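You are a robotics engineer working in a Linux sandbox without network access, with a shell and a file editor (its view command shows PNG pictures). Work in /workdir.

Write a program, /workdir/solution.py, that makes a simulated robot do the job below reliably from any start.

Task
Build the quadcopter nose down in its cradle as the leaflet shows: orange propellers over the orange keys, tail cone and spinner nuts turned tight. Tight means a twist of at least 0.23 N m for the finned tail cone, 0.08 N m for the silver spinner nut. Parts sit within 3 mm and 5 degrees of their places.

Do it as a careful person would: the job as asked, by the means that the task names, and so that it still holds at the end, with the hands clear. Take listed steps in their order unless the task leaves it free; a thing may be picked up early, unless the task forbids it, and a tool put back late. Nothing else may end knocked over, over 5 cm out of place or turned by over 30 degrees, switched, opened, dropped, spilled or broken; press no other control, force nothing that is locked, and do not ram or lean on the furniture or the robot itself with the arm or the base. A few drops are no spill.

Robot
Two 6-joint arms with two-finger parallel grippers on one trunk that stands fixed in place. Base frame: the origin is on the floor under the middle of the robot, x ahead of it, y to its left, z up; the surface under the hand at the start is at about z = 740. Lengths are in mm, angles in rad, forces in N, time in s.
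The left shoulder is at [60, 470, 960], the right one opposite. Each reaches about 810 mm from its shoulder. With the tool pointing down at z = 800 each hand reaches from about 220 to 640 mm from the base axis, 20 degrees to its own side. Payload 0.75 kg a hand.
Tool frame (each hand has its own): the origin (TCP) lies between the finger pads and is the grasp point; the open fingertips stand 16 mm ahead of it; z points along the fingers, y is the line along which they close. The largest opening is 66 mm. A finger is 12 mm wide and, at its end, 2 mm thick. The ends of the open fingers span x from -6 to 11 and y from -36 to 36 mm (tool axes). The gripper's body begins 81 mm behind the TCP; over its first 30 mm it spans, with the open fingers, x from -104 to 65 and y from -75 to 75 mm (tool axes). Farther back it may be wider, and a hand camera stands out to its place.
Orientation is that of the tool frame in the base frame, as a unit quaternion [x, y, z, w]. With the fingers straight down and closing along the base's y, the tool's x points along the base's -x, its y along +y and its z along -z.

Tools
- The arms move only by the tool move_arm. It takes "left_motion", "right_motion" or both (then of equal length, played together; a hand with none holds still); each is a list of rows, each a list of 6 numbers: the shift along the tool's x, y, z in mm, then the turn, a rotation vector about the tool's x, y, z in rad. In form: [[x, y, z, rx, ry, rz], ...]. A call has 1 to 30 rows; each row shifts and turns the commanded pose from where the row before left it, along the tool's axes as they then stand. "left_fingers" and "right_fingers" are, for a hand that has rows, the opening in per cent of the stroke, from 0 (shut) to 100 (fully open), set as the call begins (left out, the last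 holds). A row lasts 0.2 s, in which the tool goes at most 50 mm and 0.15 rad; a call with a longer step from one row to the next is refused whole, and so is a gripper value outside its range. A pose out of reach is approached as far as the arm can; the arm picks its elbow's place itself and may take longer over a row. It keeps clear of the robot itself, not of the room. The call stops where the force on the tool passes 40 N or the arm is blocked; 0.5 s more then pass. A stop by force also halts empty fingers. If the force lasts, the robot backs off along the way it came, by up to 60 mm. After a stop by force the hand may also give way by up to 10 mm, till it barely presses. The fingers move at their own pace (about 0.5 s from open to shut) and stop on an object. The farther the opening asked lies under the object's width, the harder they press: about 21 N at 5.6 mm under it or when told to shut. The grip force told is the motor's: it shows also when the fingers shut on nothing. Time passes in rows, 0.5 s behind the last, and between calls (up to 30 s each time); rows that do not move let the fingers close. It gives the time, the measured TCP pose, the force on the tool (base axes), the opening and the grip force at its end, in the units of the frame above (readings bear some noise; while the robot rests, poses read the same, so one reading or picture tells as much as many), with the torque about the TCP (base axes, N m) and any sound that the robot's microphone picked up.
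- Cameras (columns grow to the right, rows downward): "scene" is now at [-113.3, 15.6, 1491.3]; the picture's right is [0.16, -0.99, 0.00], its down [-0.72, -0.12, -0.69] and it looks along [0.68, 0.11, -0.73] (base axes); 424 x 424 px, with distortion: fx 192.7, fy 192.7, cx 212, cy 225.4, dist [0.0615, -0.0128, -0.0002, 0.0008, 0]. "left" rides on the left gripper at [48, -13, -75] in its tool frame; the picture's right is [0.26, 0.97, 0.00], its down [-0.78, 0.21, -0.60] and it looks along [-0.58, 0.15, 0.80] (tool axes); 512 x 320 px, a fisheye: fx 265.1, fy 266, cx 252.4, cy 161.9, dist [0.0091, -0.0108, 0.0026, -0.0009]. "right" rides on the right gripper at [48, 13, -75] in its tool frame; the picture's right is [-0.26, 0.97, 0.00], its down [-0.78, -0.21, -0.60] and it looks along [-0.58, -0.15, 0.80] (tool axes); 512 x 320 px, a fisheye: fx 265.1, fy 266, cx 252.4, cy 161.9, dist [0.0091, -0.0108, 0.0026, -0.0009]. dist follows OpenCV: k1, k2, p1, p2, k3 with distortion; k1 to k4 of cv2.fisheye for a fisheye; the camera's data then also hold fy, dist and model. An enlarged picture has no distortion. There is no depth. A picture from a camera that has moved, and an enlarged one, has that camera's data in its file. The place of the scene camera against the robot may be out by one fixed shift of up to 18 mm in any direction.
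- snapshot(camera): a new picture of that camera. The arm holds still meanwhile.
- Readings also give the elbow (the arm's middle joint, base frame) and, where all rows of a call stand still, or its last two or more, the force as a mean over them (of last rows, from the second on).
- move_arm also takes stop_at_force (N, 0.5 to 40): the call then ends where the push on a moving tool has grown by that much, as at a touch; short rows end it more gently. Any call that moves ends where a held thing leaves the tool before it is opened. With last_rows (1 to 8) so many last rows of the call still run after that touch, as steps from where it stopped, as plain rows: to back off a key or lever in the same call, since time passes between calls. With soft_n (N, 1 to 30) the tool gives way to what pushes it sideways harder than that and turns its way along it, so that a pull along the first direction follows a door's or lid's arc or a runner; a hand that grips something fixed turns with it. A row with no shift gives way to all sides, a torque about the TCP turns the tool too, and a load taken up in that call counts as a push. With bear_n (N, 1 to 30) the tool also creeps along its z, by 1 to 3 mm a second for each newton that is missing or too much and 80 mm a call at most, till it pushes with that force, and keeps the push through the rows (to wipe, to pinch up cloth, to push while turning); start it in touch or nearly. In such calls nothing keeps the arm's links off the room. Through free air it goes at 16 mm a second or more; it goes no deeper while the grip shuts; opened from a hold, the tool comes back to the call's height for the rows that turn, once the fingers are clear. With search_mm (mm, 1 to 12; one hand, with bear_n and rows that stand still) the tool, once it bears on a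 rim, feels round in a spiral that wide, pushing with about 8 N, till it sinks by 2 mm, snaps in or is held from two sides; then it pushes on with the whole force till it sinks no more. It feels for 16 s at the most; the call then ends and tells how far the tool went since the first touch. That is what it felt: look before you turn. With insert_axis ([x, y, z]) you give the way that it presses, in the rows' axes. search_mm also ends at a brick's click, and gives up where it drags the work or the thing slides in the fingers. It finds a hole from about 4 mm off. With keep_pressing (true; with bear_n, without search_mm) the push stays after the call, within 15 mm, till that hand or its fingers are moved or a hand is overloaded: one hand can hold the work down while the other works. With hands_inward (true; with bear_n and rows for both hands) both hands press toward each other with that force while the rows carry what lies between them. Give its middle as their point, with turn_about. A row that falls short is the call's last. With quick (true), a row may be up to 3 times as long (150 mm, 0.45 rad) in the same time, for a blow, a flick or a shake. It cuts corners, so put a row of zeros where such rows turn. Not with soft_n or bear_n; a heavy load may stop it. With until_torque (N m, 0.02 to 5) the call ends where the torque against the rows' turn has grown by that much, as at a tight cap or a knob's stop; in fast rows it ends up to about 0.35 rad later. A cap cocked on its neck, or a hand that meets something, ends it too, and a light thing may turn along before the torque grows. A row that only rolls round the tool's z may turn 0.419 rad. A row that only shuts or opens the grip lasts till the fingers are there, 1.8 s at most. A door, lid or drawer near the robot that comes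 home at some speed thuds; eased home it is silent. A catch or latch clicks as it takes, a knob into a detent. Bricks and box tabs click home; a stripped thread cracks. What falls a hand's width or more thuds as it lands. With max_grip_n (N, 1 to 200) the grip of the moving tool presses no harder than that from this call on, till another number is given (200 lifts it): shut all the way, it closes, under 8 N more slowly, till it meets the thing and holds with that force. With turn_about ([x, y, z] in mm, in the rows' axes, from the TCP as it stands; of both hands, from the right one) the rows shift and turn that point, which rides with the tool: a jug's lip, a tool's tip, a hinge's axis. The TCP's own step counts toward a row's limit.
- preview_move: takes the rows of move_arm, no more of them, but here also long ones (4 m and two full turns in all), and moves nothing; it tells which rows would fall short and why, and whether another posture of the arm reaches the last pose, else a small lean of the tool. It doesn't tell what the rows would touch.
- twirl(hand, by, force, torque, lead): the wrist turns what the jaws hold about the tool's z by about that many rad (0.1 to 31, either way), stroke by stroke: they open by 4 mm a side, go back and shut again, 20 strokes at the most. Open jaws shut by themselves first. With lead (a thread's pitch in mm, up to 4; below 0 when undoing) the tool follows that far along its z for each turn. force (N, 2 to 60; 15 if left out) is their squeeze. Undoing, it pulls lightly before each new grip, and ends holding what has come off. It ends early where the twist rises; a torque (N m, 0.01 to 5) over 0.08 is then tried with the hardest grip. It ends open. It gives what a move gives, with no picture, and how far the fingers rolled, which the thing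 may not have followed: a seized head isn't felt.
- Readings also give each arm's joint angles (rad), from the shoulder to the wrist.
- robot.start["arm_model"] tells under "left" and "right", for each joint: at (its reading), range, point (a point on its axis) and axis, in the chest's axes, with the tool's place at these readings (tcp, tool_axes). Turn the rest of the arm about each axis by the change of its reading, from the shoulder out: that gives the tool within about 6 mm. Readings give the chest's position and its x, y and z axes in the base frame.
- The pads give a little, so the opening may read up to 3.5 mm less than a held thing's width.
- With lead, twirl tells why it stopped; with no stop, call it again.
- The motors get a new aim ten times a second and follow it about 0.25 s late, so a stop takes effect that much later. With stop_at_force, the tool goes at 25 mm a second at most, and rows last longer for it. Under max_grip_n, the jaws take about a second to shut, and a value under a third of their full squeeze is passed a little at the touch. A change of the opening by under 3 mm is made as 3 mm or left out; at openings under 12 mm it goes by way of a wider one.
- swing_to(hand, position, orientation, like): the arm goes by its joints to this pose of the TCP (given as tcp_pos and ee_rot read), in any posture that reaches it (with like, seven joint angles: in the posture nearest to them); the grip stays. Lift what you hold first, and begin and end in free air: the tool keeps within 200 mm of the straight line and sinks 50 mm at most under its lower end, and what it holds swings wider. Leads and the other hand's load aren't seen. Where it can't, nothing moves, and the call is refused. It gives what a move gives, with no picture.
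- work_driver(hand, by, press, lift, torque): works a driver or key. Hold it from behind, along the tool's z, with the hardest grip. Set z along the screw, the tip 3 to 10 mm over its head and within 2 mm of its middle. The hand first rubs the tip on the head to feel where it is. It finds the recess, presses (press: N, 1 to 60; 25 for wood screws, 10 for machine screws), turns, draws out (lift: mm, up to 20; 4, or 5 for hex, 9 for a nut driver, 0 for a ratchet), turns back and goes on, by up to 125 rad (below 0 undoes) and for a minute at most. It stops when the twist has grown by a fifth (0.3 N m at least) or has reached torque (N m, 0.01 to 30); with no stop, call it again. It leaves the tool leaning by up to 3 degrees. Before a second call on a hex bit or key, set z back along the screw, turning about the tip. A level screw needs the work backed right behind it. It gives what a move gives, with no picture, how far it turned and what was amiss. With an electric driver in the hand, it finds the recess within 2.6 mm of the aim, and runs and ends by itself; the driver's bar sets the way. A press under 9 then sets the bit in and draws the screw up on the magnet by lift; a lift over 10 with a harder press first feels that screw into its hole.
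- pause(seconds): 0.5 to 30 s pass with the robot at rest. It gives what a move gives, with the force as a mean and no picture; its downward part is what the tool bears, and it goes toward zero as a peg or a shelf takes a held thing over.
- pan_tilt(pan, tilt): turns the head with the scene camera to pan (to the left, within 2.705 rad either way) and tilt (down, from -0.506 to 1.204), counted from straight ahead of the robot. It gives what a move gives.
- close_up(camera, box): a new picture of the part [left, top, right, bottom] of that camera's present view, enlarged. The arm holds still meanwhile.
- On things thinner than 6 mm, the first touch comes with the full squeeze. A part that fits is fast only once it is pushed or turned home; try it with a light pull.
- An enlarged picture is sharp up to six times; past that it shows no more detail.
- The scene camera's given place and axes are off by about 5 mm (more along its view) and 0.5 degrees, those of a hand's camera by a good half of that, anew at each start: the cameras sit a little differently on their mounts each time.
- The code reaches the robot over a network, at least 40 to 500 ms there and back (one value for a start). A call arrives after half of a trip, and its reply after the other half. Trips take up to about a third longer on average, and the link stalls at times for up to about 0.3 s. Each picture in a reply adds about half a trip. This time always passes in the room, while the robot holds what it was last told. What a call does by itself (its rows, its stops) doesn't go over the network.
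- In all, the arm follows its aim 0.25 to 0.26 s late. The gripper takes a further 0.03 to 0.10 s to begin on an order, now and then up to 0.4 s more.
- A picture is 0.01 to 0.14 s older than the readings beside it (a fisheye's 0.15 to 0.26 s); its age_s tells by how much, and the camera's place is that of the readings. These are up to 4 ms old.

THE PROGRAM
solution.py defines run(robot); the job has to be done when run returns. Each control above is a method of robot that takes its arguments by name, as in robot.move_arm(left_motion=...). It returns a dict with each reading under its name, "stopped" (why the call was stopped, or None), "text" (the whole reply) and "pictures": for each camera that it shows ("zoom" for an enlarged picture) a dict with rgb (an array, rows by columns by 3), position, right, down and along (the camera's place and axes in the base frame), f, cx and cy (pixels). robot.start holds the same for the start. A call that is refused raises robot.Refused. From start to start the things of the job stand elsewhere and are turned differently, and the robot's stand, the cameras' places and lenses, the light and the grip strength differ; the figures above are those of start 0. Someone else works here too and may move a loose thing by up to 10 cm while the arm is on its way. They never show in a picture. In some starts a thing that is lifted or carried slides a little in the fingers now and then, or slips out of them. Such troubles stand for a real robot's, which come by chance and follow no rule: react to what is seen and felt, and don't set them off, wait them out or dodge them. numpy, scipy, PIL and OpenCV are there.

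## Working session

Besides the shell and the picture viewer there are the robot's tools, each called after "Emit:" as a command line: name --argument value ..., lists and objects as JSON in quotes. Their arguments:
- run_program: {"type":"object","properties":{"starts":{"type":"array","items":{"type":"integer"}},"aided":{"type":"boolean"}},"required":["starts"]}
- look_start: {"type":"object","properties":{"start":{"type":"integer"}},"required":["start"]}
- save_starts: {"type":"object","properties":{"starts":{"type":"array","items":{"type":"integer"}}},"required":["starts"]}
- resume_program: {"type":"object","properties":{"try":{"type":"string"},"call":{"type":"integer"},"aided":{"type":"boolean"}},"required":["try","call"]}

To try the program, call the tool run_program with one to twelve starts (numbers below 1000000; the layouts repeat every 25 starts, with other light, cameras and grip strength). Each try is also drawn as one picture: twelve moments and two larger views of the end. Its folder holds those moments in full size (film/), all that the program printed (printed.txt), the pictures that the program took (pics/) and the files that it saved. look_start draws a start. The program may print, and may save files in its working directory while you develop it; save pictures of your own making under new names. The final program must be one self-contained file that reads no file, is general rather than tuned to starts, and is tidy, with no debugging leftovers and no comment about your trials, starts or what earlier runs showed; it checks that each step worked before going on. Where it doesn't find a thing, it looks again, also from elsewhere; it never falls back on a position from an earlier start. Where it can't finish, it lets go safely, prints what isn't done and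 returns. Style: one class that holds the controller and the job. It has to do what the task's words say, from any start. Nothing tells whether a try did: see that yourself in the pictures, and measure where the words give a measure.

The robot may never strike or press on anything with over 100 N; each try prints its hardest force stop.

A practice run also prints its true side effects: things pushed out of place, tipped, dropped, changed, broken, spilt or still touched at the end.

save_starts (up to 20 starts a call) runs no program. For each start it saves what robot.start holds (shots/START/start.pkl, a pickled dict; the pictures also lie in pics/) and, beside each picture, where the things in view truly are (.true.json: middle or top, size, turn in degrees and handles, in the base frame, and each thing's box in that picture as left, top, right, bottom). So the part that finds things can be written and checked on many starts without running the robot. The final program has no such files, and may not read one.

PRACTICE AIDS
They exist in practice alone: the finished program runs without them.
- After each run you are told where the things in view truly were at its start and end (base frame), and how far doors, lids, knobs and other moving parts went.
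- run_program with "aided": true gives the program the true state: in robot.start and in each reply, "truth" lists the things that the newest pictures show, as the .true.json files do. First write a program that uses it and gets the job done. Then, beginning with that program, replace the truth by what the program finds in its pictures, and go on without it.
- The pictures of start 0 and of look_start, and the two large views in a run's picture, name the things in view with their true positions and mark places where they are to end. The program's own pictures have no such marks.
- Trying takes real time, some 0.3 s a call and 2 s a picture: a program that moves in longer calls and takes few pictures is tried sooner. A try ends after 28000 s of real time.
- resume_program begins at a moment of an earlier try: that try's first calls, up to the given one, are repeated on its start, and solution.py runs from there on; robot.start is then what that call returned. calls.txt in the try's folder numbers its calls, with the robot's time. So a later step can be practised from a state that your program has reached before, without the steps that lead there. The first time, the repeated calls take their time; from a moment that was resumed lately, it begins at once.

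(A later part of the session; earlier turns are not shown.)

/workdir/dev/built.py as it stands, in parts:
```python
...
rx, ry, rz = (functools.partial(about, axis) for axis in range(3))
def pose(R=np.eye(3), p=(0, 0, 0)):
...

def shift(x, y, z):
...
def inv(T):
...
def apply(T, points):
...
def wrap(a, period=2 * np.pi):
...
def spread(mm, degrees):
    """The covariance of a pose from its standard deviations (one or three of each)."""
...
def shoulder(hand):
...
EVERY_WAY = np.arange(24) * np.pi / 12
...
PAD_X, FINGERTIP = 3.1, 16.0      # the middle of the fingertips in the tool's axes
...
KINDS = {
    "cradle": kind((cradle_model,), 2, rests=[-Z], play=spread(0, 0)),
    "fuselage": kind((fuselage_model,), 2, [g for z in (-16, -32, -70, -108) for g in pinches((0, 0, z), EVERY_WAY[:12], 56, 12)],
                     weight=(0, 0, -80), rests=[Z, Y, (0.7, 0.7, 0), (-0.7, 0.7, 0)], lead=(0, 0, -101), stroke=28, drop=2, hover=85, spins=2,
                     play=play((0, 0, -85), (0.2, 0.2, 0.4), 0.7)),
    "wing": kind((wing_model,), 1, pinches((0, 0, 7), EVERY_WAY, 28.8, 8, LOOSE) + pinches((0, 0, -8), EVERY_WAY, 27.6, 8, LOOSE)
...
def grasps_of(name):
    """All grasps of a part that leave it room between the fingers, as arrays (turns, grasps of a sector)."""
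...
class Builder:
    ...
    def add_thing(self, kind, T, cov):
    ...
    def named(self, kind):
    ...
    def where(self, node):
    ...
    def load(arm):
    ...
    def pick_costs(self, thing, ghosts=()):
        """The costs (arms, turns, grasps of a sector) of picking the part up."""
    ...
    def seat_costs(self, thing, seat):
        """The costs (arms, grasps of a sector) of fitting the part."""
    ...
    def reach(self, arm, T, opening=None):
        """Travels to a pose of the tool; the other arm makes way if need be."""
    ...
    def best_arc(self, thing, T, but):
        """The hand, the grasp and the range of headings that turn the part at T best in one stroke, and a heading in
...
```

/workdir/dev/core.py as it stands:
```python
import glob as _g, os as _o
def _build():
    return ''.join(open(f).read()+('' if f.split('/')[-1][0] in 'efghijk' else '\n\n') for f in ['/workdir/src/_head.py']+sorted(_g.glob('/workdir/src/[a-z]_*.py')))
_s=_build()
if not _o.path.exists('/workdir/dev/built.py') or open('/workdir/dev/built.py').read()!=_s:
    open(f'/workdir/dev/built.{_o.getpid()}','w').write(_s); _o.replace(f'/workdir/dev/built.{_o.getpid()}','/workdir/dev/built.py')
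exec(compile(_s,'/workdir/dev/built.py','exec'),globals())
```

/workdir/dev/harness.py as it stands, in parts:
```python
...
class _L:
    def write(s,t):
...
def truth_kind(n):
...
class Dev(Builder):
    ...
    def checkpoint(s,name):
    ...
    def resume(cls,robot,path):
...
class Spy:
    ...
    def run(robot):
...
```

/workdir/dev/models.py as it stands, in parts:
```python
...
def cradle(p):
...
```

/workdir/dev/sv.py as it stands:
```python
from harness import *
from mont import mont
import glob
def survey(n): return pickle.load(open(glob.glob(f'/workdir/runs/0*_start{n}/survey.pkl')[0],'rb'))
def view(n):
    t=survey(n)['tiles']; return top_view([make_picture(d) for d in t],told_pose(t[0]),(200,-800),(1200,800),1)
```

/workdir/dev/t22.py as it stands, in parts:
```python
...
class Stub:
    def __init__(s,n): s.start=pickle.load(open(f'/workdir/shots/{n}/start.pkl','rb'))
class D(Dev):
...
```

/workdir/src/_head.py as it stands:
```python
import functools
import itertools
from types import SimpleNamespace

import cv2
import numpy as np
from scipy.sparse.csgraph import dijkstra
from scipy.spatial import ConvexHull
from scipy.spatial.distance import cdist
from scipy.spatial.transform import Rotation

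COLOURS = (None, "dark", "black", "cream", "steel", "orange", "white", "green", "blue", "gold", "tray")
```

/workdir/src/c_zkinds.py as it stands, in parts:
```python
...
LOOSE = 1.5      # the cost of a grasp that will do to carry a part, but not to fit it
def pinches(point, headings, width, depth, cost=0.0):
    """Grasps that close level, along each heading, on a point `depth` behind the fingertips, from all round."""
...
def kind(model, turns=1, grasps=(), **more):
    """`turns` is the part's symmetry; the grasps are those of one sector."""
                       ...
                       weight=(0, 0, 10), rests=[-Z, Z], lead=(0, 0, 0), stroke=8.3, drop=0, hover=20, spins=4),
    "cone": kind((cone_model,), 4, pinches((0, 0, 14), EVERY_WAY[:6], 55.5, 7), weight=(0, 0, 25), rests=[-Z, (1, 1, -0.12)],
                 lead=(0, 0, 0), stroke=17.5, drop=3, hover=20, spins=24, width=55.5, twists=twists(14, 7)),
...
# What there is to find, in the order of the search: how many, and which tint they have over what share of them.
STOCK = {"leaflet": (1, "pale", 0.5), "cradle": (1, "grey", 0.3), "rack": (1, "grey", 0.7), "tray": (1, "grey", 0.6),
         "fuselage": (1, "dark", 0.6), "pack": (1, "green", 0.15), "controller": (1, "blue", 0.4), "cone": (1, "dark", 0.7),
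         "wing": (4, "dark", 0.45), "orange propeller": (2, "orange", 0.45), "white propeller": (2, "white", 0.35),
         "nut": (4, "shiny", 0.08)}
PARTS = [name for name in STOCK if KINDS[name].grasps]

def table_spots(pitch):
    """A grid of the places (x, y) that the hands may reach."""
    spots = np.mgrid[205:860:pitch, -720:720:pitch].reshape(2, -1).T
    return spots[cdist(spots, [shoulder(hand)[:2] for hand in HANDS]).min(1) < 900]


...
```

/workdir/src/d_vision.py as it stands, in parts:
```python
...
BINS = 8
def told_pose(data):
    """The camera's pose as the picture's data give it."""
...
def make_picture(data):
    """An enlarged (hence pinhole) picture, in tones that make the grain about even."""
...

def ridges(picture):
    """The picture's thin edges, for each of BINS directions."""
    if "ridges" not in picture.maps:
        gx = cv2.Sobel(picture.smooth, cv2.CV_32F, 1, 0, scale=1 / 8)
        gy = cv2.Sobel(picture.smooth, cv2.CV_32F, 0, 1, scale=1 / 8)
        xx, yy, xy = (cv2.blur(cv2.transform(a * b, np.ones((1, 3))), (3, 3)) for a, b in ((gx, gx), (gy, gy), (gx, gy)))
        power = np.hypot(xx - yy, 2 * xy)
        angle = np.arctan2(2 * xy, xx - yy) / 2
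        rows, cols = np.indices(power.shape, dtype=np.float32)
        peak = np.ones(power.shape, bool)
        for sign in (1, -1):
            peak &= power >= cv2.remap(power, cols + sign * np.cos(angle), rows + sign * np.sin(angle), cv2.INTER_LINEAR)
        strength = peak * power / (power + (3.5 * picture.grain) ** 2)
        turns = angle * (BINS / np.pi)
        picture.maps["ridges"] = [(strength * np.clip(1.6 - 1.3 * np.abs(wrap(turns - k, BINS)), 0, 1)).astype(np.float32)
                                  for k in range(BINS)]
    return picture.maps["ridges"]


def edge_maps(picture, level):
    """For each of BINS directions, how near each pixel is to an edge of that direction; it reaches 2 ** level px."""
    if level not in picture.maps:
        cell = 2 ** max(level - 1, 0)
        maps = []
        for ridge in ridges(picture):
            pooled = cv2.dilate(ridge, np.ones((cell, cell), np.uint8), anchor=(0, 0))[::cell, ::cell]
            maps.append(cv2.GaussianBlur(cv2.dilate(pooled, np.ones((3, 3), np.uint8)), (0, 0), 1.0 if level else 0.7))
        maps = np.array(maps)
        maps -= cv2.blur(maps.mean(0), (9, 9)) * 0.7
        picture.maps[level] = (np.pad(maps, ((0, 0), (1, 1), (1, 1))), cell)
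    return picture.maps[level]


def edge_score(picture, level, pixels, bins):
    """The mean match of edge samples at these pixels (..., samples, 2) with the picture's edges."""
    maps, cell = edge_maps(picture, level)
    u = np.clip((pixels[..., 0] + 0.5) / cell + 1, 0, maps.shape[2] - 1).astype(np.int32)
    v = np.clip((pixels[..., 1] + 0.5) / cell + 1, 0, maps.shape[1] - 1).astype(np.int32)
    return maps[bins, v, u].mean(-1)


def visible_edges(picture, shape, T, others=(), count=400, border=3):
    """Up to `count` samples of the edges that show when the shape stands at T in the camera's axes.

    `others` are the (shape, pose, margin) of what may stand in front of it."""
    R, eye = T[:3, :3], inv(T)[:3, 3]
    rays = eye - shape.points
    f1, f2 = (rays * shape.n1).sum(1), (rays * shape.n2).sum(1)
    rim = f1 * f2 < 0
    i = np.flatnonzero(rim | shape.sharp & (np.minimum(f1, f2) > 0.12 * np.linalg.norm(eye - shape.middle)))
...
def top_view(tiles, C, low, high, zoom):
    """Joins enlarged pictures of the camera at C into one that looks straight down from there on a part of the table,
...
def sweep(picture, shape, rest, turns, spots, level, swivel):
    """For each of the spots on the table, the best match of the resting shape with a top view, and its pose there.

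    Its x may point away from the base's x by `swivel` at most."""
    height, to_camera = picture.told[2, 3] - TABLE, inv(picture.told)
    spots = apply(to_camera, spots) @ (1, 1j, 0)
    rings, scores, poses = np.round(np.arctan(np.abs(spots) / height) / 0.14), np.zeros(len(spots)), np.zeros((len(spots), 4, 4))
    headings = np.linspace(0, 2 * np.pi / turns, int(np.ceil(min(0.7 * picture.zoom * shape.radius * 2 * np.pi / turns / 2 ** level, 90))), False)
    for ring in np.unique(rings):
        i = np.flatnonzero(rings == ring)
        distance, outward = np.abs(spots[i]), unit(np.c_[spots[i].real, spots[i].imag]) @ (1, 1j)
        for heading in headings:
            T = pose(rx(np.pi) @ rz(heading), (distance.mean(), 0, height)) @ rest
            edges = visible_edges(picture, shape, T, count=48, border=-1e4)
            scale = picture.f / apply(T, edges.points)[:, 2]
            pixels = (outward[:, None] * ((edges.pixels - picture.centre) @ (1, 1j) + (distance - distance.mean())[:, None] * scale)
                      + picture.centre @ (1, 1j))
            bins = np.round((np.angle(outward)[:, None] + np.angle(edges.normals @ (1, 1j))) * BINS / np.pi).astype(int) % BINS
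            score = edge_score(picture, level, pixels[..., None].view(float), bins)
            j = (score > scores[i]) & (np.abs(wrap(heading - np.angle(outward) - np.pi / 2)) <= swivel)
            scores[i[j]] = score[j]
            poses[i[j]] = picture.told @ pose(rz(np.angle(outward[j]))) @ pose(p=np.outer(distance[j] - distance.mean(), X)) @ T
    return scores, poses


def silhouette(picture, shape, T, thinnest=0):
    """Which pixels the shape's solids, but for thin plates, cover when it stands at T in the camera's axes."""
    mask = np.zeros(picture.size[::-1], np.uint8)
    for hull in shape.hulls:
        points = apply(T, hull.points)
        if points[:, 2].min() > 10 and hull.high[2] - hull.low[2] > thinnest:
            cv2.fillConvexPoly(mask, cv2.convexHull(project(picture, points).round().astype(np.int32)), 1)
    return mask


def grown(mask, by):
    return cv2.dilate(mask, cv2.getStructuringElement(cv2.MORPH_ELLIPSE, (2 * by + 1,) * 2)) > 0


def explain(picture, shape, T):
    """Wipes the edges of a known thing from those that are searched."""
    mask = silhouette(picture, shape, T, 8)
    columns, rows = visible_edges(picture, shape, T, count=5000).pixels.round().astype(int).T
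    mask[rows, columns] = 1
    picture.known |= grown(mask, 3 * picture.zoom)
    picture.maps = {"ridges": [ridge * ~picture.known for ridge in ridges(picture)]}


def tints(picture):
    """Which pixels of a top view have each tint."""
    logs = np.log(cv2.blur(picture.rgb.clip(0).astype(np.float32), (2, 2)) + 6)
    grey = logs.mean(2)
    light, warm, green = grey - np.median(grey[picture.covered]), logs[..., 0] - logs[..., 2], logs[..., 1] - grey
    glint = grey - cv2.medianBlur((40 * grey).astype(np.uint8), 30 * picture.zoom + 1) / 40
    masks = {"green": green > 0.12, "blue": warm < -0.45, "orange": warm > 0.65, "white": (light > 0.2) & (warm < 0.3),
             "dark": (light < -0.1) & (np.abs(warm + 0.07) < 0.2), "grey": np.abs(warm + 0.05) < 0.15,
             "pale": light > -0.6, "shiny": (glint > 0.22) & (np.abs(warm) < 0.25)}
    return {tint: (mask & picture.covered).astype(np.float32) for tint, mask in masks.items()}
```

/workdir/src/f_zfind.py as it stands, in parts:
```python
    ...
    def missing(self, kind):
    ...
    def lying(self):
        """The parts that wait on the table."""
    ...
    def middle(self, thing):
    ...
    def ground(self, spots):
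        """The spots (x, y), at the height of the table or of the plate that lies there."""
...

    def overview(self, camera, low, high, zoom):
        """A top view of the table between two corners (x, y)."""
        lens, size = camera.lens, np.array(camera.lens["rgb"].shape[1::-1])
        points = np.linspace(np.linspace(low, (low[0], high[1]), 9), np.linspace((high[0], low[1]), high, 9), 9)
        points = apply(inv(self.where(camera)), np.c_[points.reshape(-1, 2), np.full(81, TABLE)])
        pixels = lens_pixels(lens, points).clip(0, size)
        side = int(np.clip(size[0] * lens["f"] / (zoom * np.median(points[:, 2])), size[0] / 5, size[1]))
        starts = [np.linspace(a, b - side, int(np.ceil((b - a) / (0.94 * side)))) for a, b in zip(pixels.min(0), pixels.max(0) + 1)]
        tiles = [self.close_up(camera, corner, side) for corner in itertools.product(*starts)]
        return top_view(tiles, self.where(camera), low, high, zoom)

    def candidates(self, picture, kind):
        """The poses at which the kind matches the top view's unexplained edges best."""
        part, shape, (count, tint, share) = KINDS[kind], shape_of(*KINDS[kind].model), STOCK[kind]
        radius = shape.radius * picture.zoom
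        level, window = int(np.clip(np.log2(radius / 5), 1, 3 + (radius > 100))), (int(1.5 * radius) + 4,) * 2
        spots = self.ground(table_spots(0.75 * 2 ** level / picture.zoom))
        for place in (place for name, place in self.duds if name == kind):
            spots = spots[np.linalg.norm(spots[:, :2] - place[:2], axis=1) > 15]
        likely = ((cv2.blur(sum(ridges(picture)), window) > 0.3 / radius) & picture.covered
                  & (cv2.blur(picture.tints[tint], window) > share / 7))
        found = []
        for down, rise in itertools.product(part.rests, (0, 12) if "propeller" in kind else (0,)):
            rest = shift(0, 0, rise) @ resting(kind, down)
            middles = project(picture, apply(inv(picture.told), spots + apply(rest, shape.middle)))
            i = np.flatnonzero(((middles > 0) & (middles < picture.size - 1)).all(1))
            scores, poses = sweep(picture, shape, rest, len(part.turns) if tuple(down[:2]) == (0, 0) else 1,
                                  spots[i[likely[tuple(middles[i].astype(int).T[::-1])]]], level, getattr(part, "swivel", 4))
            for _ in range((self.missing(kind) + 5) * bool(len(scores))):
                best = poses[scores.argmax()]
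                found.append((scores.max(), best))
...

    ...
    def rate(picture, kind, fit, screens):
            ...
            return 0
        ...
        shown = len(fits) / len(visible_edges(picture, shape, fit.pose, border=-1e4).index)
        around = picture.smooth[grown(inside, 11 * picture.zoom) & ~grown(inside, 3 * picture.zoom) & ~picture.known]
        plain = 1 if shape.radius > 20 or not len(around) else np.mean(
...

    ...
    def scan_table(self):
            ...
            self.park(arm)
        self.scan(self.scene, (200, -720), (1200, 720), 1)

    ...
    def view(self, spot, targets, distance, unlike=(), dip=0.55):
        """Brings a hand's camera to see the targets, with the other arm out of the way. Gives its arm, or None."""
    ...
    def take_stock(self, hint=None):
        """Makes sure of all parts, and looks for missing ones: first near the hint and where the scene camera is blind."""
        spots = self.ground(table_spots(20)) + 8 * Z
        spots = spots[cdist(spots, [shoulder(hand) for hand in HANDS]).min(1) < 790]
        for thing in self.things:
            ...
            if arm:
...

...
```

```bash
cd /workdir; python - <<'E'
s=open('src/d_vision.py').read()
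a=s.index('def ridges(picture)'); b=s.index('def visible_edges')
s=s[:a]+'''def ridges(picture):
    """The strength of the picture's thin edges, and their directions in steps of a half turn / BINS."""
    if "ridges" not in picture.maps:
        xx = yy = xy = 0
        for channel in cv2.split(picture.smooth):
            gx, gy = (cv2.Sobel(channel, cv2.CV_32F, k, 1 - k, scale=1 / 8) for k in (1, 0))
            xx, yy, xy = xx + gx * gx, yy + gy * gy, xy + gx * gy
        power, angle = cv2.cartToPolar(cv2.blur(xx - yy, (3, 3)), cv2.blur(2 * xy, (3, 3)))
        rows, cols = np.indices(power.shape, dtype=np.float32, sparse=True)
        dx, dy = cv2.polarToCart(None, angle / 2)
        strength = power / (power + np.float32(3.5 * picture.grain) ** 2)
        for sign in (1, -1):
            strength *= power >= cv2.remap(power, cols + sign * dx, rows + sign * dy, cv2.INTER_LINEAR)
        picture.maps["ridges"] = strength, angle * (BINS / 2 / np.pi)
    return picture.maps["ridges"]


def edge_maps(picture, level):
    """For each of BINS directions, how near each pixel is to an edge of that direction; it reaches 2 ** level px."""
    if level not in picture.maps:
        cell, (strength, turns), maps = 2 ** max(level - 1, 0), ridges(picture), []
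        i = np.flatnonzero(strength > 0.02)
        strengths, turns, ridge = 127 * strength.flat[i], turns.flat[i], np.zeros(strength.shape, np.uint8)
        for k in range(BINS):
            ridge.flat[i] = strengths * np.clip(1.6 - 1.3 * np.abs(wrap(turns - k, BINS)), 0, 1)
            pooled = cv2.dilate(ridge, np.ones((cell, cell), np.uint8), anchor=(0, 0))[::cell, ::cell]
            maps.append(cv2.GaussianBlur(cv2.dilate(pooled, np.ones((3, 3), np.uint8)), (0, 0), 1.0 if level else 0.7))
        maps = np.array(maps, np.int8)
        maps -= (cv2.blur(maps.mean(0, np.float32), (9, 9)) * 0.7).astype(np.int8)
        picture.maps[level] = (np.pad(maps, ((0, 0), (1, 1), (1, 1))), cell)
    return picture.maps[level]


def edge_score(picture, level, pixels, bins):
    """The mean match of edge samples at these pixels (..., samples, 2) with the picture's edges."""
    maps, cell = edge_maps(picture, level)
    u = np.clip((pixels[..., 0] + 0.5) / cell + 1, 0, maps.shape[2] - 1).astype(np.int32)
    v = np.clip((pixels[..., 1] + 0.5) / cell + 1, 0, maps.shape[1] - 1).astype(np.int32)
    return maps.take((bins * maps.shape[1] + v) * maps.shape[2] + u).mean(-1, np.float32) / 127


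'''+s[b:]
s=s.replace('''    picture.maps = {"ridges": [ridge * ~picture.known for ridge in ridges(picture)]}''','''    ridges(picture)[0][picture.known] = 0
    picture.maps = {"ridges": ridges(picture)}''')
s=s.replace('''return {tint: (mask & picture.covered).astype(np.float32) for tint, mask in masks.items()}''','''return {tint: mask & picture.covered for tint, mask in masks.items()}''')
open('src/d_vision.py','w').write(s)
s=open('src/f_zfind.py').read()
s=s.replace('''((cv2.blur(sum(ridges(picture)), window) > 0.3 / radius) & picture.covered
                  & (cv2.blur(picture.tints[tint], window) > share / 7))''','''((cv2.blur(ridges(picture)[0], window) > 0.17 / radius) & picture.covered
                  & (cv2.blur(np.float32(picture.tints[tint]), window) > share / 7))''')
s=s.replace('(200, -720), (1200, 720), 1)','(200, -790), (1130, 910), 1)')
s=s.replace('''spots = self.ground(table_spots(0.75 * 2 ** level / picture.zoom))''','''spots = self.ground(table_spots(0.75 * 2 ** level / picture.zoom, 900 if kind in PARTS else 1000))''')
open('src/f_zfind.py','w').write(s)
s=open('src/c_zkinds.py').read()
s=s.replace('''"tray": (1, "grey", 0.6),
''','''"tray": (1, "grey", 0.6),
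         "bin": (1, "blue", 0.5), "spool": (1, "dark", 0.4),
''')
s=s.replace('''def table_spots(pitch):
    """A grid of the places (x, y) that the hands may reach."""
    spots = np.mgrid[205:860:pitch, -720:720:pitch].reshape(2, -1).T
    return spots[cdist(spots, [shoulder(hand)[:2] for hand in HANDS]).min(1) < 900]''','''def table_spots(pitch, reach):
    """A grid of the places (x, y) that lie within that reach of a shoulder."""
    spots = np.mgrid[205:60 + reach:pitch, 20 - reach:reach - 20:pitch].reshape(2, -1).T
    return spots[cdist(spots, [shoulder(hand)[:2] for hand in HANDS]).min(1) < reach]''')
open('src/c_zkinds.py','w').write(s)
E
cat > dev/t24.py <<'E'
from sv import *
import resource,cProfile,pstats
class Stub:
    def __init__(s,n): s.start=pickle.load(open(f'/workdir/shots/{n}/start.pkl','rb'))
class D(Dev):
    def overview(s,camera,low,high,zoom): return top_view([make_picture(d) for d in s.sv['tiles']],told_pose(s.sv['tiles'][0]),low,high,zoom)
    def park(s,a): pass
def one(n):
    b=D(Stub(n)); b.sv=survey(n); b.scene.pose=told_pose(b.sv['tiles'][0]); t=time.process_time()
    for a in b.arms: a.read=aim((270, -430 * SIDE[a.hand], 1120), (0.25, 0, -1), -X)
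    b.scan_table(); tr=b.sv['truth']; tr=list(tr.values()) if isinstance(tr,dict) else tr
    tr=[(truth_kind(x['name']),np.array(x['centre'])) for x in tr]
    bad=[(x.kind,b.middle(x).round()) for x in b.lying() if min([np.linalg.norm(c-b.middle(x)) for k,c in tr if k==x.kind],default=99)>30]
    print(n,'cpu',round(time.process_time()-t,1),'MB',resource.getrusage(0).ru_maxrss//1000,'missing',[k for k in STOCK if b.missing(k)],'bad',bad,flush=True)
    os.replace('fits/1.jpg',f'fits/s{n}.jpg')
if sys.argv[1]=='p':
    cProfile.run('one(1)','/tmp/p'); pstats.Stats('/tmp/p').sort_stats('tottime').print_stats(14)
else:
    for n in map(int,sys.argv[1:]): one(n)
E
cd dev; export OPENBLAS_NUM_THREADS=1; python t24.py p | cut -c1-200 | grep -v '^$'
```

```text
[0s cpu38 c0]   scan 1 leaf 0.88 crad 0.89 rack 0.81 tray 0.86 bin 0.87 spoo 0.84 fuse 0.86 pack 0.76 cont 0.83 cone 0.84 wing 0.86 wing 0.85 wing 0.81 wing 0.81 oran 0.97 oran 0.95 whit 0.98 whit 0.9
1 cpu 37.1 MB 349 missing [] bad []
Thu Dec 24 14:45:13 2026    /tmp/p
         6066396 function calls (6066374 primitive calls) in 36.771 seconds
   Ordered by: internal time
   List reduced from 462 to 14 due to restriction <14>
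   ncalls  tottime  percall  cumtime  percall filename:lineno(function)
       30    4.810    0.160   16.000    0.533 /workdir/dev/built.py:907(sweep)
   481879    4.221    0.000    4.221    0.000 {method 'reduce' of 'numpy.ufunc' objects}
     6249    3.036    0.000    8.785    0.001 /workdir/dev/built.py:730(edge_score)
     2528    2.419    0.001    2.419    0.001 {dilate}
     6082    2.405    0.000   12.641    0.002 /workdir/dev/built.py:738(visible_edges)
    43481    2.042    0.000    6.038    0.000 /workdir/dev/built.py:286(hidden)
     4362    1.301    0.000    1.301    0.000 /workdir/dev/built.py:59(wrap)
    97066    1.280    0.000    2.664    0.000 /workdir/dev/built.py:292(passing)
      696    1.108    0.002    8.383    0.012 /workdir/dev/built.py:804(search_pose)
     6249    1.030    0.000    3.244    0.001 /workdir/dev/built.py:714(edge_maps)
     6371    1.017    0.000    1.017    0.000 {method 'take' of 'numpy.ndarray' objects}
       30    0.677    0.023    0.677    0.023 {warpPerspective}
      198    0.653    0.003    4.193    0.021 /workdir/dev/built.py:1339(rate)
```

```bash
cd /workdir; python - <<'E'
s=open('src/d_vision.py').read()
a=s.index('    for ring in np.unique(rings):'); b=s.index('def silhouette')
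s=s[:a]+'''    for ring, heading in itertools.product(np.unique(rings), headings):
        i = np.flatnonzero(rings == ring)
        i = i[np.abs(wrap(heading - np.angle(spots[i]) - np.pi / 2)) <= swivel]
        if len(i):
            distance, outward = np.abs(spots[i]), np.angle(spots[i])
            T = pose(rx(np.pi) @ rz(heading), (distance.mean(), 0, height)) @ rest
            edges, farther = visible_edges(picture, shape, T, count=48, border=-1e4), distance - distance.mean()
            pixels = ((edges.pixels - picture.centre) @ (1, 1j) + farther[:, None] * picture.f / apply(T, edges.points)[:, 2])
            pixels = (pixels * np.exp(1j * outward)[:, None] + picture.centre @ (1, 1j)).astype(np.complex64)
            bins = np.round((outward[:, None] + np.angle(edges.normals @ (1, 1j))) * BINS / np.pi).astype(np.int32) % BINS
            score = edge_score(picture, level, pixels[..., None].view(np.float32), bins)
            j = score > scores[i]
            scores[i[j]], poses[i[j]] = score[j], picture.told @ pose(rz(outward[j])) @ pose(p=np.outer(farther[j], X)) @ T
    return scores, poses


'''+s[b:]
s=s.replace("cv2.getStructuringElement(cv2.MORPH_ELLIPSE, (2 * by + 1,) * 2)","np.ones((2 * by + 1,) * 2, np.uint8)")
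s=s.replace("grown(mask, 3 * picture.zoom)","grown(mask, round(2.4 * picture.zoom))")
s=s.replace("np.arctan(np.abs(spots) / height) / 0.14)","np.arctan(np.abs(spots) / height) / 0.16)")
open('src/d_vision.py','w').write(s)
s=open('src/f_zfind.py').read()
s=s.replace("grown(inside, 11 * picture.zoom) & ~grown(inside, 3 * picture.zoom)","grown(inside, 10 * picture.zoom) & ~grown(inside, round(2.6 * picture.zoom))")
s=s.replace("spots = self.ground(table_spots(20)) + 8 * Z\n        spots = spots[cdist(spots, [shoulder(hand) for hand in HANDS]).min(1) < 790]","spots = self.ground(table_spots(20, 760)) + 8 * Z\n        spots = spots[self.on_table(spots)]")
s=s.replace('''    def overview(self''','''    def on_table(self, spots, inset=0):
        """Which spots are on the table, in whose middle part the cradle is fixed."""
        x, y = (spots[:, :2] - self.cradle.pose[:2, 3]).T
        return (x > inset - 275) & (np.abs(y) < 660 - inset)

    def overview(self''')
open('src/f_zfind.py','w').write(s)
E
cd dev; export OPENBLAS_NUM_THREADS=1; mkdir -p /tmp/w1 /tmp/w2; (cd /tmp/w1; PYTHONPATH=/workdir/dev python /workdir/dev/t24.py 0 1 2 3 4 5 > o.txt 2>&1 &) ; cd /tmp/w2;  PYTHONPATH=/workdir/dev python /workdir/dev/t24.py 6 7 8 9 10 11 > o.txt 2>&1; sleep 10; cat /tmp/w1/o.txt /tmp/w2/o.txt | cut -c1-330
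```

```text
Traceback (most recent call last):
  File "/workdir/dev/t24.py", line 1, in <module>
    from sv import *
  File "/workdir/dev/sv.py", line 1, in <module>
    from harness import *
  File "/workdir/dev/harness.py", line 1, in <module>
    from core import *
  File "/workdir/dev/core.py", line 7, in <module>
    exec(compile(_s,'/workdir/dev/built.py','exec'),globals())
    ~~~~^^^^^^^^^^^^^^^^^^^^^^^^^^^^^^^^^^^^^^^^^^^^^^^^^^^^^^
  File "/workdir/dev/built.py", line 5, in <module>
    import cv2
ModuleNotFoundError: No module named 'cv2'
Traceback (most recent call last):
  File "/workdir/dev/t24.py", line 1, in <module>
    from sv import *
  File "/workdir/dev/sv.py", line 1, in <module>
    from harness import *
  File "/workdir/dev/harness.py", line 1, in <module>
    from core import *
  File "/workdir/dev/core.py", line 7, in <module>
    exec(compile(_s,'/workdir/dev/built.py','exec'),globals())
    ~~~~^^^^^^^^^^^^^^^^^^^^^^^^^^^^^^^^^^^^^^^^^^^^^^^^^^^^^^
  File "/workdir/dev/built.py", line 5, in <module>
    import cv2
ModuleNotFoundError: No module named 'cv2'
```

```bash
cat > /workdir/dev/two.sh <<'E'
#!/bin/bash
# two.sh script "args1" "args2": runs the script twice in parallel
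export OPENBLAS_NUM_THREADS=1; mkdir -p /tmp/w1 /tmp/w2
(cd /tmp/w1; python /workdir/dev/$1 $2 > o.txt 2>&1) & (cd /tmp/w2; python /workdir/dev/$1 $3 > o.txt 2>&1); wait; cat /tmp/w1/o.txt /tmp/w2/o.txt
E
chmod +x /workdir/dev/two.sh; /workdir/dev/two.sh t24.py "0 1 2 3 4 5" "6 7 8 9 10 11" | cut -c1-330
```

```text
[0s cpu33 c0]   scan 1 leaf 0.84 crad 0.89 rack 0.80 tray 0.90 bin 0.86 spoo 0.83 fuse 0.86 pack 0.89 cont 0.88 cone 0.83 wing 0.83 wing 0.83 wing 0.83 wing 0.75 oran 0.98 oran 0.96 whit 0.98 whit 0.98 nut 0.75 nut 0.71 nut 0.71 ~nut 0.61 nut 0.62
0 cpu 32.7 MB 349 missing [] bad []
[0s cpu63 c0]   scan 1 leaf 0.88 crad 0.89 rack 0.81 tray 0.86 bin 0.87 spoo 0.85 fuse 0.85 pack 0.76 cont 0.82 cone 0.86 wing 0.86 wing 0.85 wing 0.82 wing 0.81 oran 0.97 oran 0.95 whit 0.98 whit 0.98 nut 0.75 nut 0.74 nut 0.73 nut 0.73
1 cpu 29.9 MB 369 missing [] bad []
[0s cpu93 c0]   scan 1 leaf 0.83 crad 0.89 rack 0.81 tray 0.75 bin 0.87 spoo 0.86 fuse 0.86 pack 0.82 cont 0.85 cone 0.82 wing 0.86 wing 0.83 wing 0.77 wing 0.71 oran 0.98 oran 0.97 whit 0.98 whit 0.97 nut 0.88 nut 0.87 nut 0.86 nut 0.81
2 cpu 29.7 MB 369 missing [] bad []
[0s cpu124 c0]   scan 1 leaf 0.80 crad 0.87 rack 0.76 tray 0.71 bin 0.86 spoo 0.81 fuse 0.79 pack 0.88 cont 0.75 cone 0.78 wing 0.85 wing 0.84 wing 0.81 wing 0.66 oran 0.96 oran 0.95 whit 0.97 whit 0.97 nut 0.87 nut 0.72 nut 0.62 ~nut 0.54 nut 0.58
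3 cpu 31.3 MB 369 missing [] bad []
[0s cpu153 c0]   scan 1 leaf 0.84 crad 0.84 rack 0.78 tray 0.77 bin 0.86 spoo 0.84 fuse 0.86 pack 0.80 cont 0.71 cone 0.81 wing 0.82 wing 0.81 wing 0.79 wing 0.69 oran 0.97 oran 0.97 whit 0.98 whit 0.98 nut 0.78 nut 0.78 nut 0.77 nut 0.72
4 cpu 28.6 MB 369 missing [] bad []
[0s cpu182 c0]   scan 1 leaf 0.86 crad 0.92 rack 0.72 tray 0.76 bin 0.85 spoo 0.85 fuse 0.81 pack 0.85 cont 0.68 cone 0.80 wing 0.84 wing 0.81 wing 0.74 wing 0.65 oran 0.98 oran 0.97 whit 0.98 whit 0.98 nut 0.79 nut 0.77 nut 0.64 ~nut 0.62 nut 0.64
5 cpu 29.3 MB 371 missing [] bad []
[0s cpu29 c0]   scan 1 leaf 0.84 crad 0.87 rack 0.80 tray 0.82 bin 0.86 spoo 0.84 fuse 0.91 pack 0.79 cont 0.83 cone 0.86 wing 0.81 wing 0.81 wing 0.74 wing 0.73 oran 0.95 oran 0.94 whit 0.98 whit 0.98 nut 0.86 nut 0.85 nut 0.83 nut 0.63
6 cpu 28.9 MB 324 missing [] bad []
[0s cpu58 c0]   scan 1 leaf 0.90 crad 0.91 rack 0.80 tray 0.85 bin 0.86 spoo 0.81 fuse 0.88 pack 0.83 cont 0.83 cone 0.77 wing 0.82 wing 0.81 wing 0.79 wing 0.77 oran 0.97 oran 0.96 whit 0.97 whit 0.97 nut 0.82 nut 0.77 nut 0.75 nut 0.68
7 cpu 28.9 MB 364 missing [] bad []
[0s cpu89 c0]   scan 1 leaf 0.84 crad 0.88 rack 0.76 tray 0.79 bin 0.85 spoo 0.85 fuse 0.87 pack 0.80 cont 0.82 cone 0.81 wing 0.83 wing 0.82 wing 0.77 wing 0.75 oran 0.97 oran 0.96 whit 0.98 whit 0.98 nut 0.81 nut 0.74 nut 0.69 ~nut 0.61 nut 0.68
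8 cpu 30.5 MB 364 missing [] bad []
[0s cpu116 c0]   scan 1 leaf 0.84 crad 0.85 rack 0.80 tray 0.80 bin 0.88 spoo 0.82 fuse 0.85 pack 0.80 cont 0.84 cone 0.82 wing 0.84 wing 0.81 wing 0.76 wing 0.73 oran 0.96 oran 0.93 whit 0.97 whit 0.96 nut 0.88 nut 0.85 nut 0.80 ~nut 0.35 nut 0.59
9 cpu 27.1 MB 364 missing [] bad []
[0s cpu144 c0]   scan 1 leaf 0.87 crad 0.87 rack 0.78 tray 0.83 ~bin 0.41 spoo 0.85 fuse 0.84 pack 0.76 cont 0.83 cone 0.82 wing 0.76 wing 0.75 wing 0.74 wing 0.73 oran 0.97 oran 0.96 whit 0.98 whit 0.98 nut 0.80 nut 0.79 nut 0.77 nut 0.67
10 cpu 28.3 MB 364 missing ['bin'] bad []
[0s cpu172 c0]   scan 1 leaf 0.82 crad 0.88 rack 0.77 tray 0.82 bin 0.84 spoo 0.82 fuse 0.86 pack 0.81 cont 0.83 cone 0.81 wing 0.80 wing 0.79 wing 0.75 wing 0.70 oran 0.95 oran 0.92 whit 0.96 whit 0.96 nut 0.87 nut 0.83 nut 0.74 nut 0.68
11 cpu 27.5 MB 364 missing [] bad []
```

```bash
cd /workdir
mkdir -p dev/worlds; cat >> dev/t24.py <<'E'
E
sed -i "s|    os.replace('fits/1.jpg',f'fits/s{n}.jpg')|    b.cradle=b.named('cradle')[0]; del b.sv; b.checkpoint('w'); os.replace('ck_w.pkl',f'/workdir/dev/worlds/{n}.pkl')|" dev/t24.py; dev/two.sh t24.py "0 1 2 3 5 " "6 7 8 9 10 11" | grep -c missing; cp runs/037_start4/ck_ready.pkl dev/worlds/4.pkl; for n in 13 14 16 17 19 20 21 22 23; do cp runs/038_start$n/ck_ready.pkl dev/worlds/$n.pkl; done
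python - <<'E'
s=open('src/c_zkinds.py').read()
s=s.replace('''    "cone": kind((cone_model,), 4, pinches((0, 0, 14), EVERY_WAY[:6], 55.5, 7), weight''','''    "cone": kind((cone_model,), 4, pinches((0, 0, 14), EVERY_WAY[:6], 55.5, 7) + pinches((35, 0, 59), EVERY_WAY[6::12], 3, 3, LOOSE),
                 weight''')
open('src/c_zkinds.py','w').write(s)
E
cat > dev/t25.py <<'E'
from harness import *
def ghost(b,kind,T):
    t=b.add_thing(kind,T,spread(0,0)); t.fitted=True; return t
for n in map(int,sys.argv[1:]):
    b=Dev.resume(None,f'/workdir/dev/worlds/{n}.pkl'); t0=time.process_time()
    if not b.named('post'):
        for t in b.lying():
            if 'prop' in t.kind: b.add_thing('post',pose(p=t.pose[:3,3]),spread(1,.1))
    for t in b.things:
        if t.kind=='nut' or 'prop' in t.kind or 1: pass
    F=b.where(b.cradle)@shift(0,0,184.3); W=[F@pose(rz(k*np.pi/2))@shift(105.1,0,0) for k in range(4)]
    order=np.argsort([-w[0,3] for w in W]); out=[f'{n} {F[:2,3].round()} yaw{np.degrees(np.arctan2(F[1,0],F[0,0]))%180:.0f}']
    first={t.number:b.pick_costs(t).min() for t in b.lying()}
    def stage(kinds,poses,z=0):
        parts=[t for t in b.lying() if any(k in t.kind for k in kinds)]
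        picks=' '.join(f'{first[t.number]:.1f}>{b.pick_costs(t).min():.1f}' for t in parts)
        for t in parts: b.things.remove(t)
        seats=[]
        for T in poses:
            s=SimpleNamespace(base=b.cradle,pose=inv(b.where(b.cradle))@T); c=b.seat_costs(parts[0],s); seats.append(f'{c.min():.1f}({np.isfinite(c).sum()})')
            if parts[0].kind in('nut','cone'):
                a=b.best_arc(parts[0],T@shift(0,0,1),[]); seats[-1]+=f'arc{np.degrees(a.start-a.end):.0f}/{a.worth:.0f}' if a.worth else 'NOARC'
            ghost(b,parts[0].kind,T)
        out.append(f'{kinds[0][:4]} P {picks} S '+' '.join(seats))
    stage(['fuselage'],[F]); stage(['wing'],[W[k] for k in order]); stage(['pack'],[F@shift(0,0,-70)]); stage(['controller'],[F@shift(0,0,-8)]); stage(['cone'],[F])
    stage(['propeller'],[W[k]@shift(0,0,18.1) for k in order]); stage(['nut'],[W[k]@shift(0,0,24.9) for k in order])
    print(' | '.join(out),f'cpu{time.process_time()-t0:.0f}',flush=True)
E
timeout 560 dev/two.sh t25.py "0 1 3 4 6" "8 9 10 13 17"
```

```text
11
0 [445. 145.] yaw90 | fuse P 0.1>0.1 S 0.0(329) | wing P 0.7>0.7 0.7>0.7 0.7>0.7 0.7>2.0 S 0.7(10) 0.6(18) 0.7(13) 0.6(17) | pack P 0.3>inf S 0.1(9) | cont P 0.0>0.2 S 0.1(9) | cone P 1.1>1.1 S 0.0(25)arc158/63 | prop P 0.1>0.1 0.5>0.1 0.1>0.1 0.1>0.1 S 0.1(29) 0.0(29) 0.1(53) 0.0(50) | nut P 0.3>0.3 0.2>0.8 0.8>0.8 1.2>1.2 S 0.1(27)arc125/28 0.0(30)arc157/55 0.1(53)arc145/32 0.0(46)arc158/55 cpu5
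1 [ 482. -111.] yaw90 | fuse P 0.0>0.0 S 0.1(314) | wing P 0.7>0.7 0.7>0.7 1.2>1.2 1.9>1.9 S 0.8(6) 0.9(6) 0.6(16) 0.6(14) | pack P 0.1>0.1 S 0.3(8) | cont P 0.0>0.0 S 0.2(9) | cone P 0.6>0.6 S 0.0(25)arc158/63 | prop P 0.1>0.1 inf>inf 0.1>0.1 0.1>0.1 S 0.2(24) 0.2(52) 0.0(31) 0.0(54) | nut P 0.8>0.9 inf>inf inf>2.2 0.4>0.4 S 0.2(23)arc50/10 0.2(49)arc105/21 0.0(30)arc158/55 0.0(50)arc158/55 cpu5
3 [498.  -9.] yaw90 | fuse P 0.1>0.1 S 0.2(274) | wing P 0.7>0.7 0.7>0.7 1.5>1.5 0.8>0.8 S inf(0) 1.4(3) 1.9(2) 1.7(5) | pack P 0.0>0.0 S 0.8(6) | cont P 0.1>0.1 S 0.4(9) | cone P 0.2>0.2 S 0.1(24)arc115/26 | prop P 0.5>0.1 0.1>0.1 0.1>0.1 0.1>0.1 S 0.4(21) 0.1(34) 0.1(40) 0.1(58) | nut P 0.5>0.9 0.3>0.3 inf>inf inf>inf S 0.3(22)arc23/4 0.1(35)arc158/43 0.1(42)arc148/32 0.1(56)arc135/37 cpu5
4 [492.  -2.] yaw90 | fuse P 0.0>0.0 S 0.2(302) | wing P 0.7>0.7 0.7>0.7 0.7>0.9 inf>inf S inf(0) 1.5(3) 1.4(4) 1.9(4) | pack P 0.3>0.3 S 0.8(7) | cont P 0.1>0.1 S 0.4(10) | cone P 0.0>0.0 S 0.1(24)arc112/26 | prop P 0.3>0.1 0.1>0.1 0.1>0.1 0.1>0.1 S 0.4(26) 0.1(40) 0.1(40) 0.1(58) | nut P 1.0>1.0 0.4>1.0 0.4>1.2 0.3>0.3 S 0.3(28)arc25/5 0.1(42)arc140/39 0.1(42)arc158/43 0.1(56)arc130/35 cpu5
6 [524. 160.] yaw90 | fuse P 0.3>0.3 S 0.1(260) | wing P 0.7>0.7 2.5>2.5 inf>inf 2.7>2.7 S 0.8(4) 0.6(16) 0.9(6) 0.6(13) | pack P 0.1>0.2 S 0.3(7) | cont P 0.0>0.0 S 0.1(8) | cone P 0.6>0.6 S 0.0(15)arc158/59 | prop P 1.3>0.9 0.3>0.3 0.1>0.1 0.1>0.1 S 0.2(20) 0.0(31) 0.2(45) 0.0(49) | nut P 1.2>1.5 1.4>1.7 1.1>1.1 inf>inf S 0.2(22)arc42/6 0.0(28)arc158/55 0.2(43)arc52/13 0.0(47)arc158/55 cpu4
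8 [481. 112.] yaw90 | fuse P 0.1>0.1 S 0.1(330) | wing P 1.9>1.9 0.9>0.9 0.7>0.7 0.7>0.7 S 0.8(6) 0.9(7) 0.6(16) 0.6(14) | pack P inf>inf S 0.3(8) | cont P 0.0>0.0 S 0.2(9) | cone P 0.2>0.2 S 0.0(25)arc157/63 | prop P 0.1>0.1 0.5>0.1 0.1>0.1 0.1>0.1 S 0.2(24) 0.2(51) 0.0(31) 0.0(54) | nut P 0.9>1.4 0.5>0.5 inf>inf 1.2>1.2 S 0.2(23)arc53/8 0.2(49)arc118/19 0.0(30)arc157/55 0.0(50)arc158/55 cpu6
9 [481. 149.] yaw90 | fuse P 0.1>0.1 S 0.0(309) | wing P 0.7>0.7 0.8>0.8 inf>inf inf>inf S 0.7(8) 0.7(10) 0.6(19) 0.6(14) | pack P 0.0>0.0 S 0.1(8) | cont P 0.2>0.1 S 0.1(8) | cone P 0.2>0.2 S 0.0(21)arc157/63 | prop P 0.1>0.1 1.4>0.1 0.1>0.1 0.1>0.1 S 0.2(25) 0.1(55) 0.0(29) 0.0(51) | nut P 2.2>inf 1.4>1.8 0.3>0.3 inf>inf S 0.2(23)arc75/17 0.1(53)arc107/24 0.0(30)arc157/55 0.0(46)arc158/55 cpu4
10 [437. 251.] yaw89 | fuse P 0.2>0.2 S 0.0(264) | wing P 0.7>0.7 0.6>0.6 0.6>0.6 3.1>3.1 S 0.6(14) 0.7(20) 0.6(19) 0.6(16) | pack P 0.0>0.0 S 0.1(8) | cont P 0.0>0.0 S 0.0(8) | cone P 0.0>0.0 S 0.0(15)arc158/63 | prop P inf>inf inf>inf 0.1>0.1 0.1>0.1 S 0.0(31) 0.0(26) 0.0(52) 0.0(43) | nut P 0.9>inf inf>inf 0.8>1.0 0.9>2.9 S 0.0(29)arc158/55 0.0(27)arc157/55 0.0(47)arc158/55 0.0(37)arc158/55 cpu4
13 [543.  45.] yaw90 | fuse P 0.1>0.1 S 0.2(209) | wing P 0.7>0.7 0.7>0.7 2.1>2.1 2.2>2.2 S inf(0) 1.9(2) inf(0) 1.6(3) | pack P 0.0>0.0 S 0.8(4) | cont P 0.1>0.3 S 0.5(6) | cone P 3.5>inf S 0.1(22)arc107/25 | prop P 0.1>0.1 1.0>0.1 0.1>0.1 0.1>0.1 S 1.3(5) 0.1(29) 0.2(40) 0.1(54) | nut P 0.2>0.2 0.0>0.0 0.6>1.1 0.5>0.5 S 1.1(6)arc20/2 0.1(30)arc140/31 0.2(42)arc128/19 0.1(52)arc145/40 cpu4
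17 [443.  54.] yaw91 | fuse P 0.0>0.0 S 0.1(366) | wing P 0.6>0.6 0.7>0.8 0.9>0.9 2.6>2.6 S 0.8(4) 0.8(7) 0.6(13) 0.6(15) | pack P 0.1>0.1 S 0.3(10) | cont P 0.0>0.0 S 0.2(12) | cone P 0.0>0.0 S 0.0(26)arc158/54 | prop P 0.3>0.1 0.1>0.1 0.1>0.1 0.1>0.1 S 0.2(42) 0.1(52) 0.0(29) 0.0(60) | nut P 1.5>1.4 0.4>0.8 0.0>0.0 0.5>1.4 S 0.2(39)arc57/9 0.1(53)arc147/39 0.0(30)arc157/55 0.0(54)arc158/55 cpu5
```

```bash
cd /workdir; cat > dev/t26.py <<'E'
from harness import *
import core
b=Dev.resume(None,'/workdir/dev/worlds/13.pkl'); b.things=[t for t in b.things if t.kind in('cradle','wing')][:2]; wing=b.things.pop()
for a in b.arms: a.errors[:]=0
part=KINDS['wing']
def fine(point,headings,width,depth,cost=0.):
    turns=rz(np.asarray(headings,float)-np.pi/2)[:,None]@ry(np.radians(np.arange(90,271,5)))
    return [(T,width,cost,depth) for T in (pose(turns,point)@shift(-PAD_X,0,depth-FINGERTIP)).reshape(-1,4,4)]
mode=sys.argv[1]
if mode=='pinch': part.grasps=[g for x in (-66,-58,-48,-38,-28) for g in fine((x,0,-18),EVERY_WAY[6::12],9,3)]
else: part.grasps=pinches((0,0,7),EVERY_WAY,28.8,8)
part.hover=12
print(mode,len(grasps_of('wing').widths))
for drop in (0,20,35):
  part.drop=drop
  for x,y in ((500,0),(520,0),(545,0),(545,50),(545,150),(565,0),(565,80)):
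    b.cradle.pose=pose(rz(np.pi/2),(x,y,740)); b.things=[b.cradle]; F=b.cradle.pose@shift(0,0,184.3); b.add_thing('fuselage',F,spread(0,0)); o=[]
    for k in (3,2,0,1):
        T=F@pose(rz(k*np.pi/2))@shift(105.1,0,0); c=b.seat_costs(wing,SimpleNamespace(base=b.cradle,pose=inv(b.cradle.pose)@T)); b.add_thing('wing',T,spread(0,0))
        g=grasps_of('wing').poses[0,c.min(0).argmin()]
        o.append(f'{c.min():.1f}({np.isfinite(c).sum()}) '+(f'x{g[0,3]:.0f} t{np.degrees(np.arccos(-g[2,2]))*np.sign(g[0,2]):.0f} cam{"dn" if g[2,0]<0 else "up"}' if np.isfinite(c).any() else ''))
    print(drop,(x,y),' | '.join(o))
E
dev/two.sh t26.py pinch can
```

```text
pinch 224
0 (500, 0) inf(0)  | 1.2(14) x-46 t-20 camdn | 1.2(14) x-46 t-20 camdn | 1.4(22) x-41 t-20 camup
0 (520, 0) inf(0)  | 1.7(6) x-54 t-30 camdn | 1.7(6) x-54 t-30 camdn | 1.7(10) x-54 t-30 camdn
0 (545, 0) inf(0)  | inf(0)  | inf(0)  | 2.2(2) x-61 t-35 camdn
0 (545, 50) inf(0)  | inf(0)  | 1.4(10) x-41 t-20 camup | 1.2(16) x-46 t-20 camdn
0 (545, 150) 0.6(21) x-32 t30 camdn | 0.7(17) x-33 t35 camdn | 0.4(53) x-32 t5 camup | 0.4(47) x-32 t5 camup
0 (565, 0) inf(0)  | inf(0)  | inf(0)  | inf(0) 
0 (565, 80) inf(0)  | inf(0)  | 1.6(9) x-41 t-20 camup | 1.0(21) x-33 t-10 camup
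20 (500, 0) 1.0(60) x-40 t55 camup | 1.0(48) x-40 t55 camup | 1.2(26) x-37 t55 camdn | 1.4(22) x-41 t-20 camup
20 (520, 0) 1.5(38) x-41 t60 camup | 1.4(26) x-41 t60 camup | 1.7(10) x-54 t-30 camdn | 1.7(10) x-54 t-30 camdn
20 (545, 0) 3.1(10) x-58 t60 camdn | 3.5(3) x-61 t60 camup | inf(0)  | 2.2(2) x-61 t-35 camdn
20 (545, 50) 1.0(37) x-40 t50 camup | 1.1(28) x-40 t55 camup | 1.4(10) x-41 t-20 camup | 1.2(16) x-46 t-20 camdn
20 (545, 150) 0.6(79) x-32 t30 camdn | 0.7(75) x-33 t35 camdn | 0.5(49) x-32 t5 camup | 0.4(45) x-32 t5 camup
20 (565, 0) inf(0)  | inf(0)  | inf(0)  | inf(0) 
20 (565, 80) 0.8(41) x-36 t50 camdn | 1.1(27) x-40 t55 camup | 1.6(9) x-41 t-20 camup | 1.0(21) x-33 t-10 camup
35 (500, 0) 1.0(128) x-38 t60 camdn | 0.9(82) x-37 t55 camdn | 0.9(35) x-37 t55 camdn | 1.4(22) x-41 t-20 camup
35 (520, 0) 1.2(106) x-41 t65 camup | 1.2(60) x-41 t60 camup | 1.2(17) x-38 t60 camdn | 1.7(10) x-54 t-30 camdn
35 (545, 0) 1.6(74) x-41 t70 camup | 1.9(33) x-51 t70 camup | inf(0)  | 2.2(2) x-61 t-35 camdn
35 (545, 50) 0.9(71) x-37 t55 camdn | 1.0(62) x-38 t60 camdn | 1.4(10) x-41 t-20 camup | 1.2(16) x-46 t-20 camdn
35 (545, 150) 0.6(113) x-32 t30 camdn | 0.7(109) x-33 t35 camdn | 0.7(43) x-26 t5 camdn | 0.4(44) x-32 t5 camup
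35 (565, 0) 2.4(46) x-61 t70 camup | 3.1(12) x-70 t75 camdn | inf(0)  | inf(0) 
35 (565, 80) 0.8(75) x-36 t50 camdn | 1.1(61) x-38 t60 camdn | 1.6(9) x-41 t-20 camup | 1.0(21) x-33 t-10 camup
can 326
0 (500, 0) 0.9(18) x-1 t60 camdn | 0.4(110) x0 t-30 camdn | 0.4(108) x-0 t-15 camdn | 0.3(148) x0 t-30 camdn
0 (520, 0) 1.0(14) x-3 t60 camdn | 0.3(92) x0 t-30 camdn | 0.4(90) x-0 t-15 camdn | 0.3(144) x0 t-30 camdn
0 (545, 0) 1.3(10) x-4 t60 camdn | 0.3(76) x0 t-30 camdn | 0.5(74) x1 t-30 camdn | 0.3(136) x0 t-30 camdn
0 (545, 50) 1.0(7) x-3 t60 camdn | 0.3(75) x0 t-30 camdn | 0.4(88) x-0 t-15 camdn | 0.4(140) x0 t-30 camdn
0 (545, 150) 0.8(20) x-2 t45 camdn | 0.4(72) x-0 t30 camdn | 0.4(134) x-2 t-0 camdn | 0.4(168) x0 t-30 camdn
0 (565, 0) inf(0)  | 0.3(67) x0 t-30 camdn | 0.5(65) x1 t-30 camdn | 0.3(136) x0 t-30 camdn
0 (565, 80) 1.0(5) x-3 t60 camdn | 0.6(56) x2 t-45 camdn | 0.4(89) x-0 t-15 camdn | 0.4(143) x0 t-30 camdn
20 (500, 0) 0.9(24) x-1 t60 camdn | 0.3(114) x0 t-30 camdn | 0.4(111) x-0 t-15 camdn | 0.3(175) x0 t-30 camdn
20 (520, 0) 1.0(16) x-3 t60 camdn | 0.3(95) x0 t-30 camdn | 0.4(92) x-0 t-15 camdn | 0.3(161) x0 t-30 camdn
20 (545, 0) 1.2(10) x-4 t60 camdn | 0.3(84) x0 t-30 camdn | 0.5(81) x1 t-30 camdn | 0.3(153) x0 t-30 camdn
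20 (545, 50) 1.0(11) x-3 t60 camdn | 0.3(82) x0 t-30 camdn | 0.4(94) x-0 t-15 camdn | 0.4(157) x0 t-30 camdn
20 (545, 150) 0.8(23) x-2 t45 camdn | 0.4(78) x-0 t30 camdn | 0.4(132) x-2 t-0 camdn | 0.4(174) x0 t-30 camdn
20 (565, 0) inf(0)  | 0.3(72) x0 t-30 camdn | 0.5(69) x1 t-30 camdn | 0.3(147) x0 t-30 camdn
20 (565, 80) 1.0(9) x-3 t60 camdn | 0.6(60) x2 t-45 camdn | 0.4(94) x-0 t-15 camdn | 0.4(151) x0 t-30 camdn
35 (500, 0) 0.9(24) x-1 t60 camdn | 0.3(113) x0 t-30 camdn | 0.4(110) x-0 t-15 camdn | 0.3(177) x0 t-30 camdn
35 (520, 0) 1.0(16) x-3 t60 camdn | 0.3(100) x0 t-30 camdn | 0.4(97) x-0 t-15 camdn | 0.3(167) x0 t-30 camdn
35 (545, 0) 1.1(10) x-4 t60 camdn | 0.3(88) x0 t-30 camdn | 0.5(85) x1 t-30 camdn | 0.3(157) x0 t-30 camdn
35 (545, 50) 1.0(11) x-3 t60 camdn | 0.3(85) x0 t-30 camdn | 0.4(94) x-0 t-15 camdn | 0.4(162) x0 t-30 camdn
35 (545, 150) 0.8(23) x-2 t45 camdn | 0.4(82) x-0 t30 camdn | 0.4(134) x-2 t-0 camdn | 0.4(177) x0 t-30 camdn
35 (565, 0) inf(0)  | 0.3(75) x0 t-30 camdn | 0.5(72) x1 t-30 camdn | 0.3(157) x0 t-30 camdn
35 (565, 80) 1.0(9) x-3 t60 camdn | 0.6(62) x2 t-45 camdn | 0.4(97) x-0 t-15 camdn | 0.4(162) x0 t-30 camdn
```

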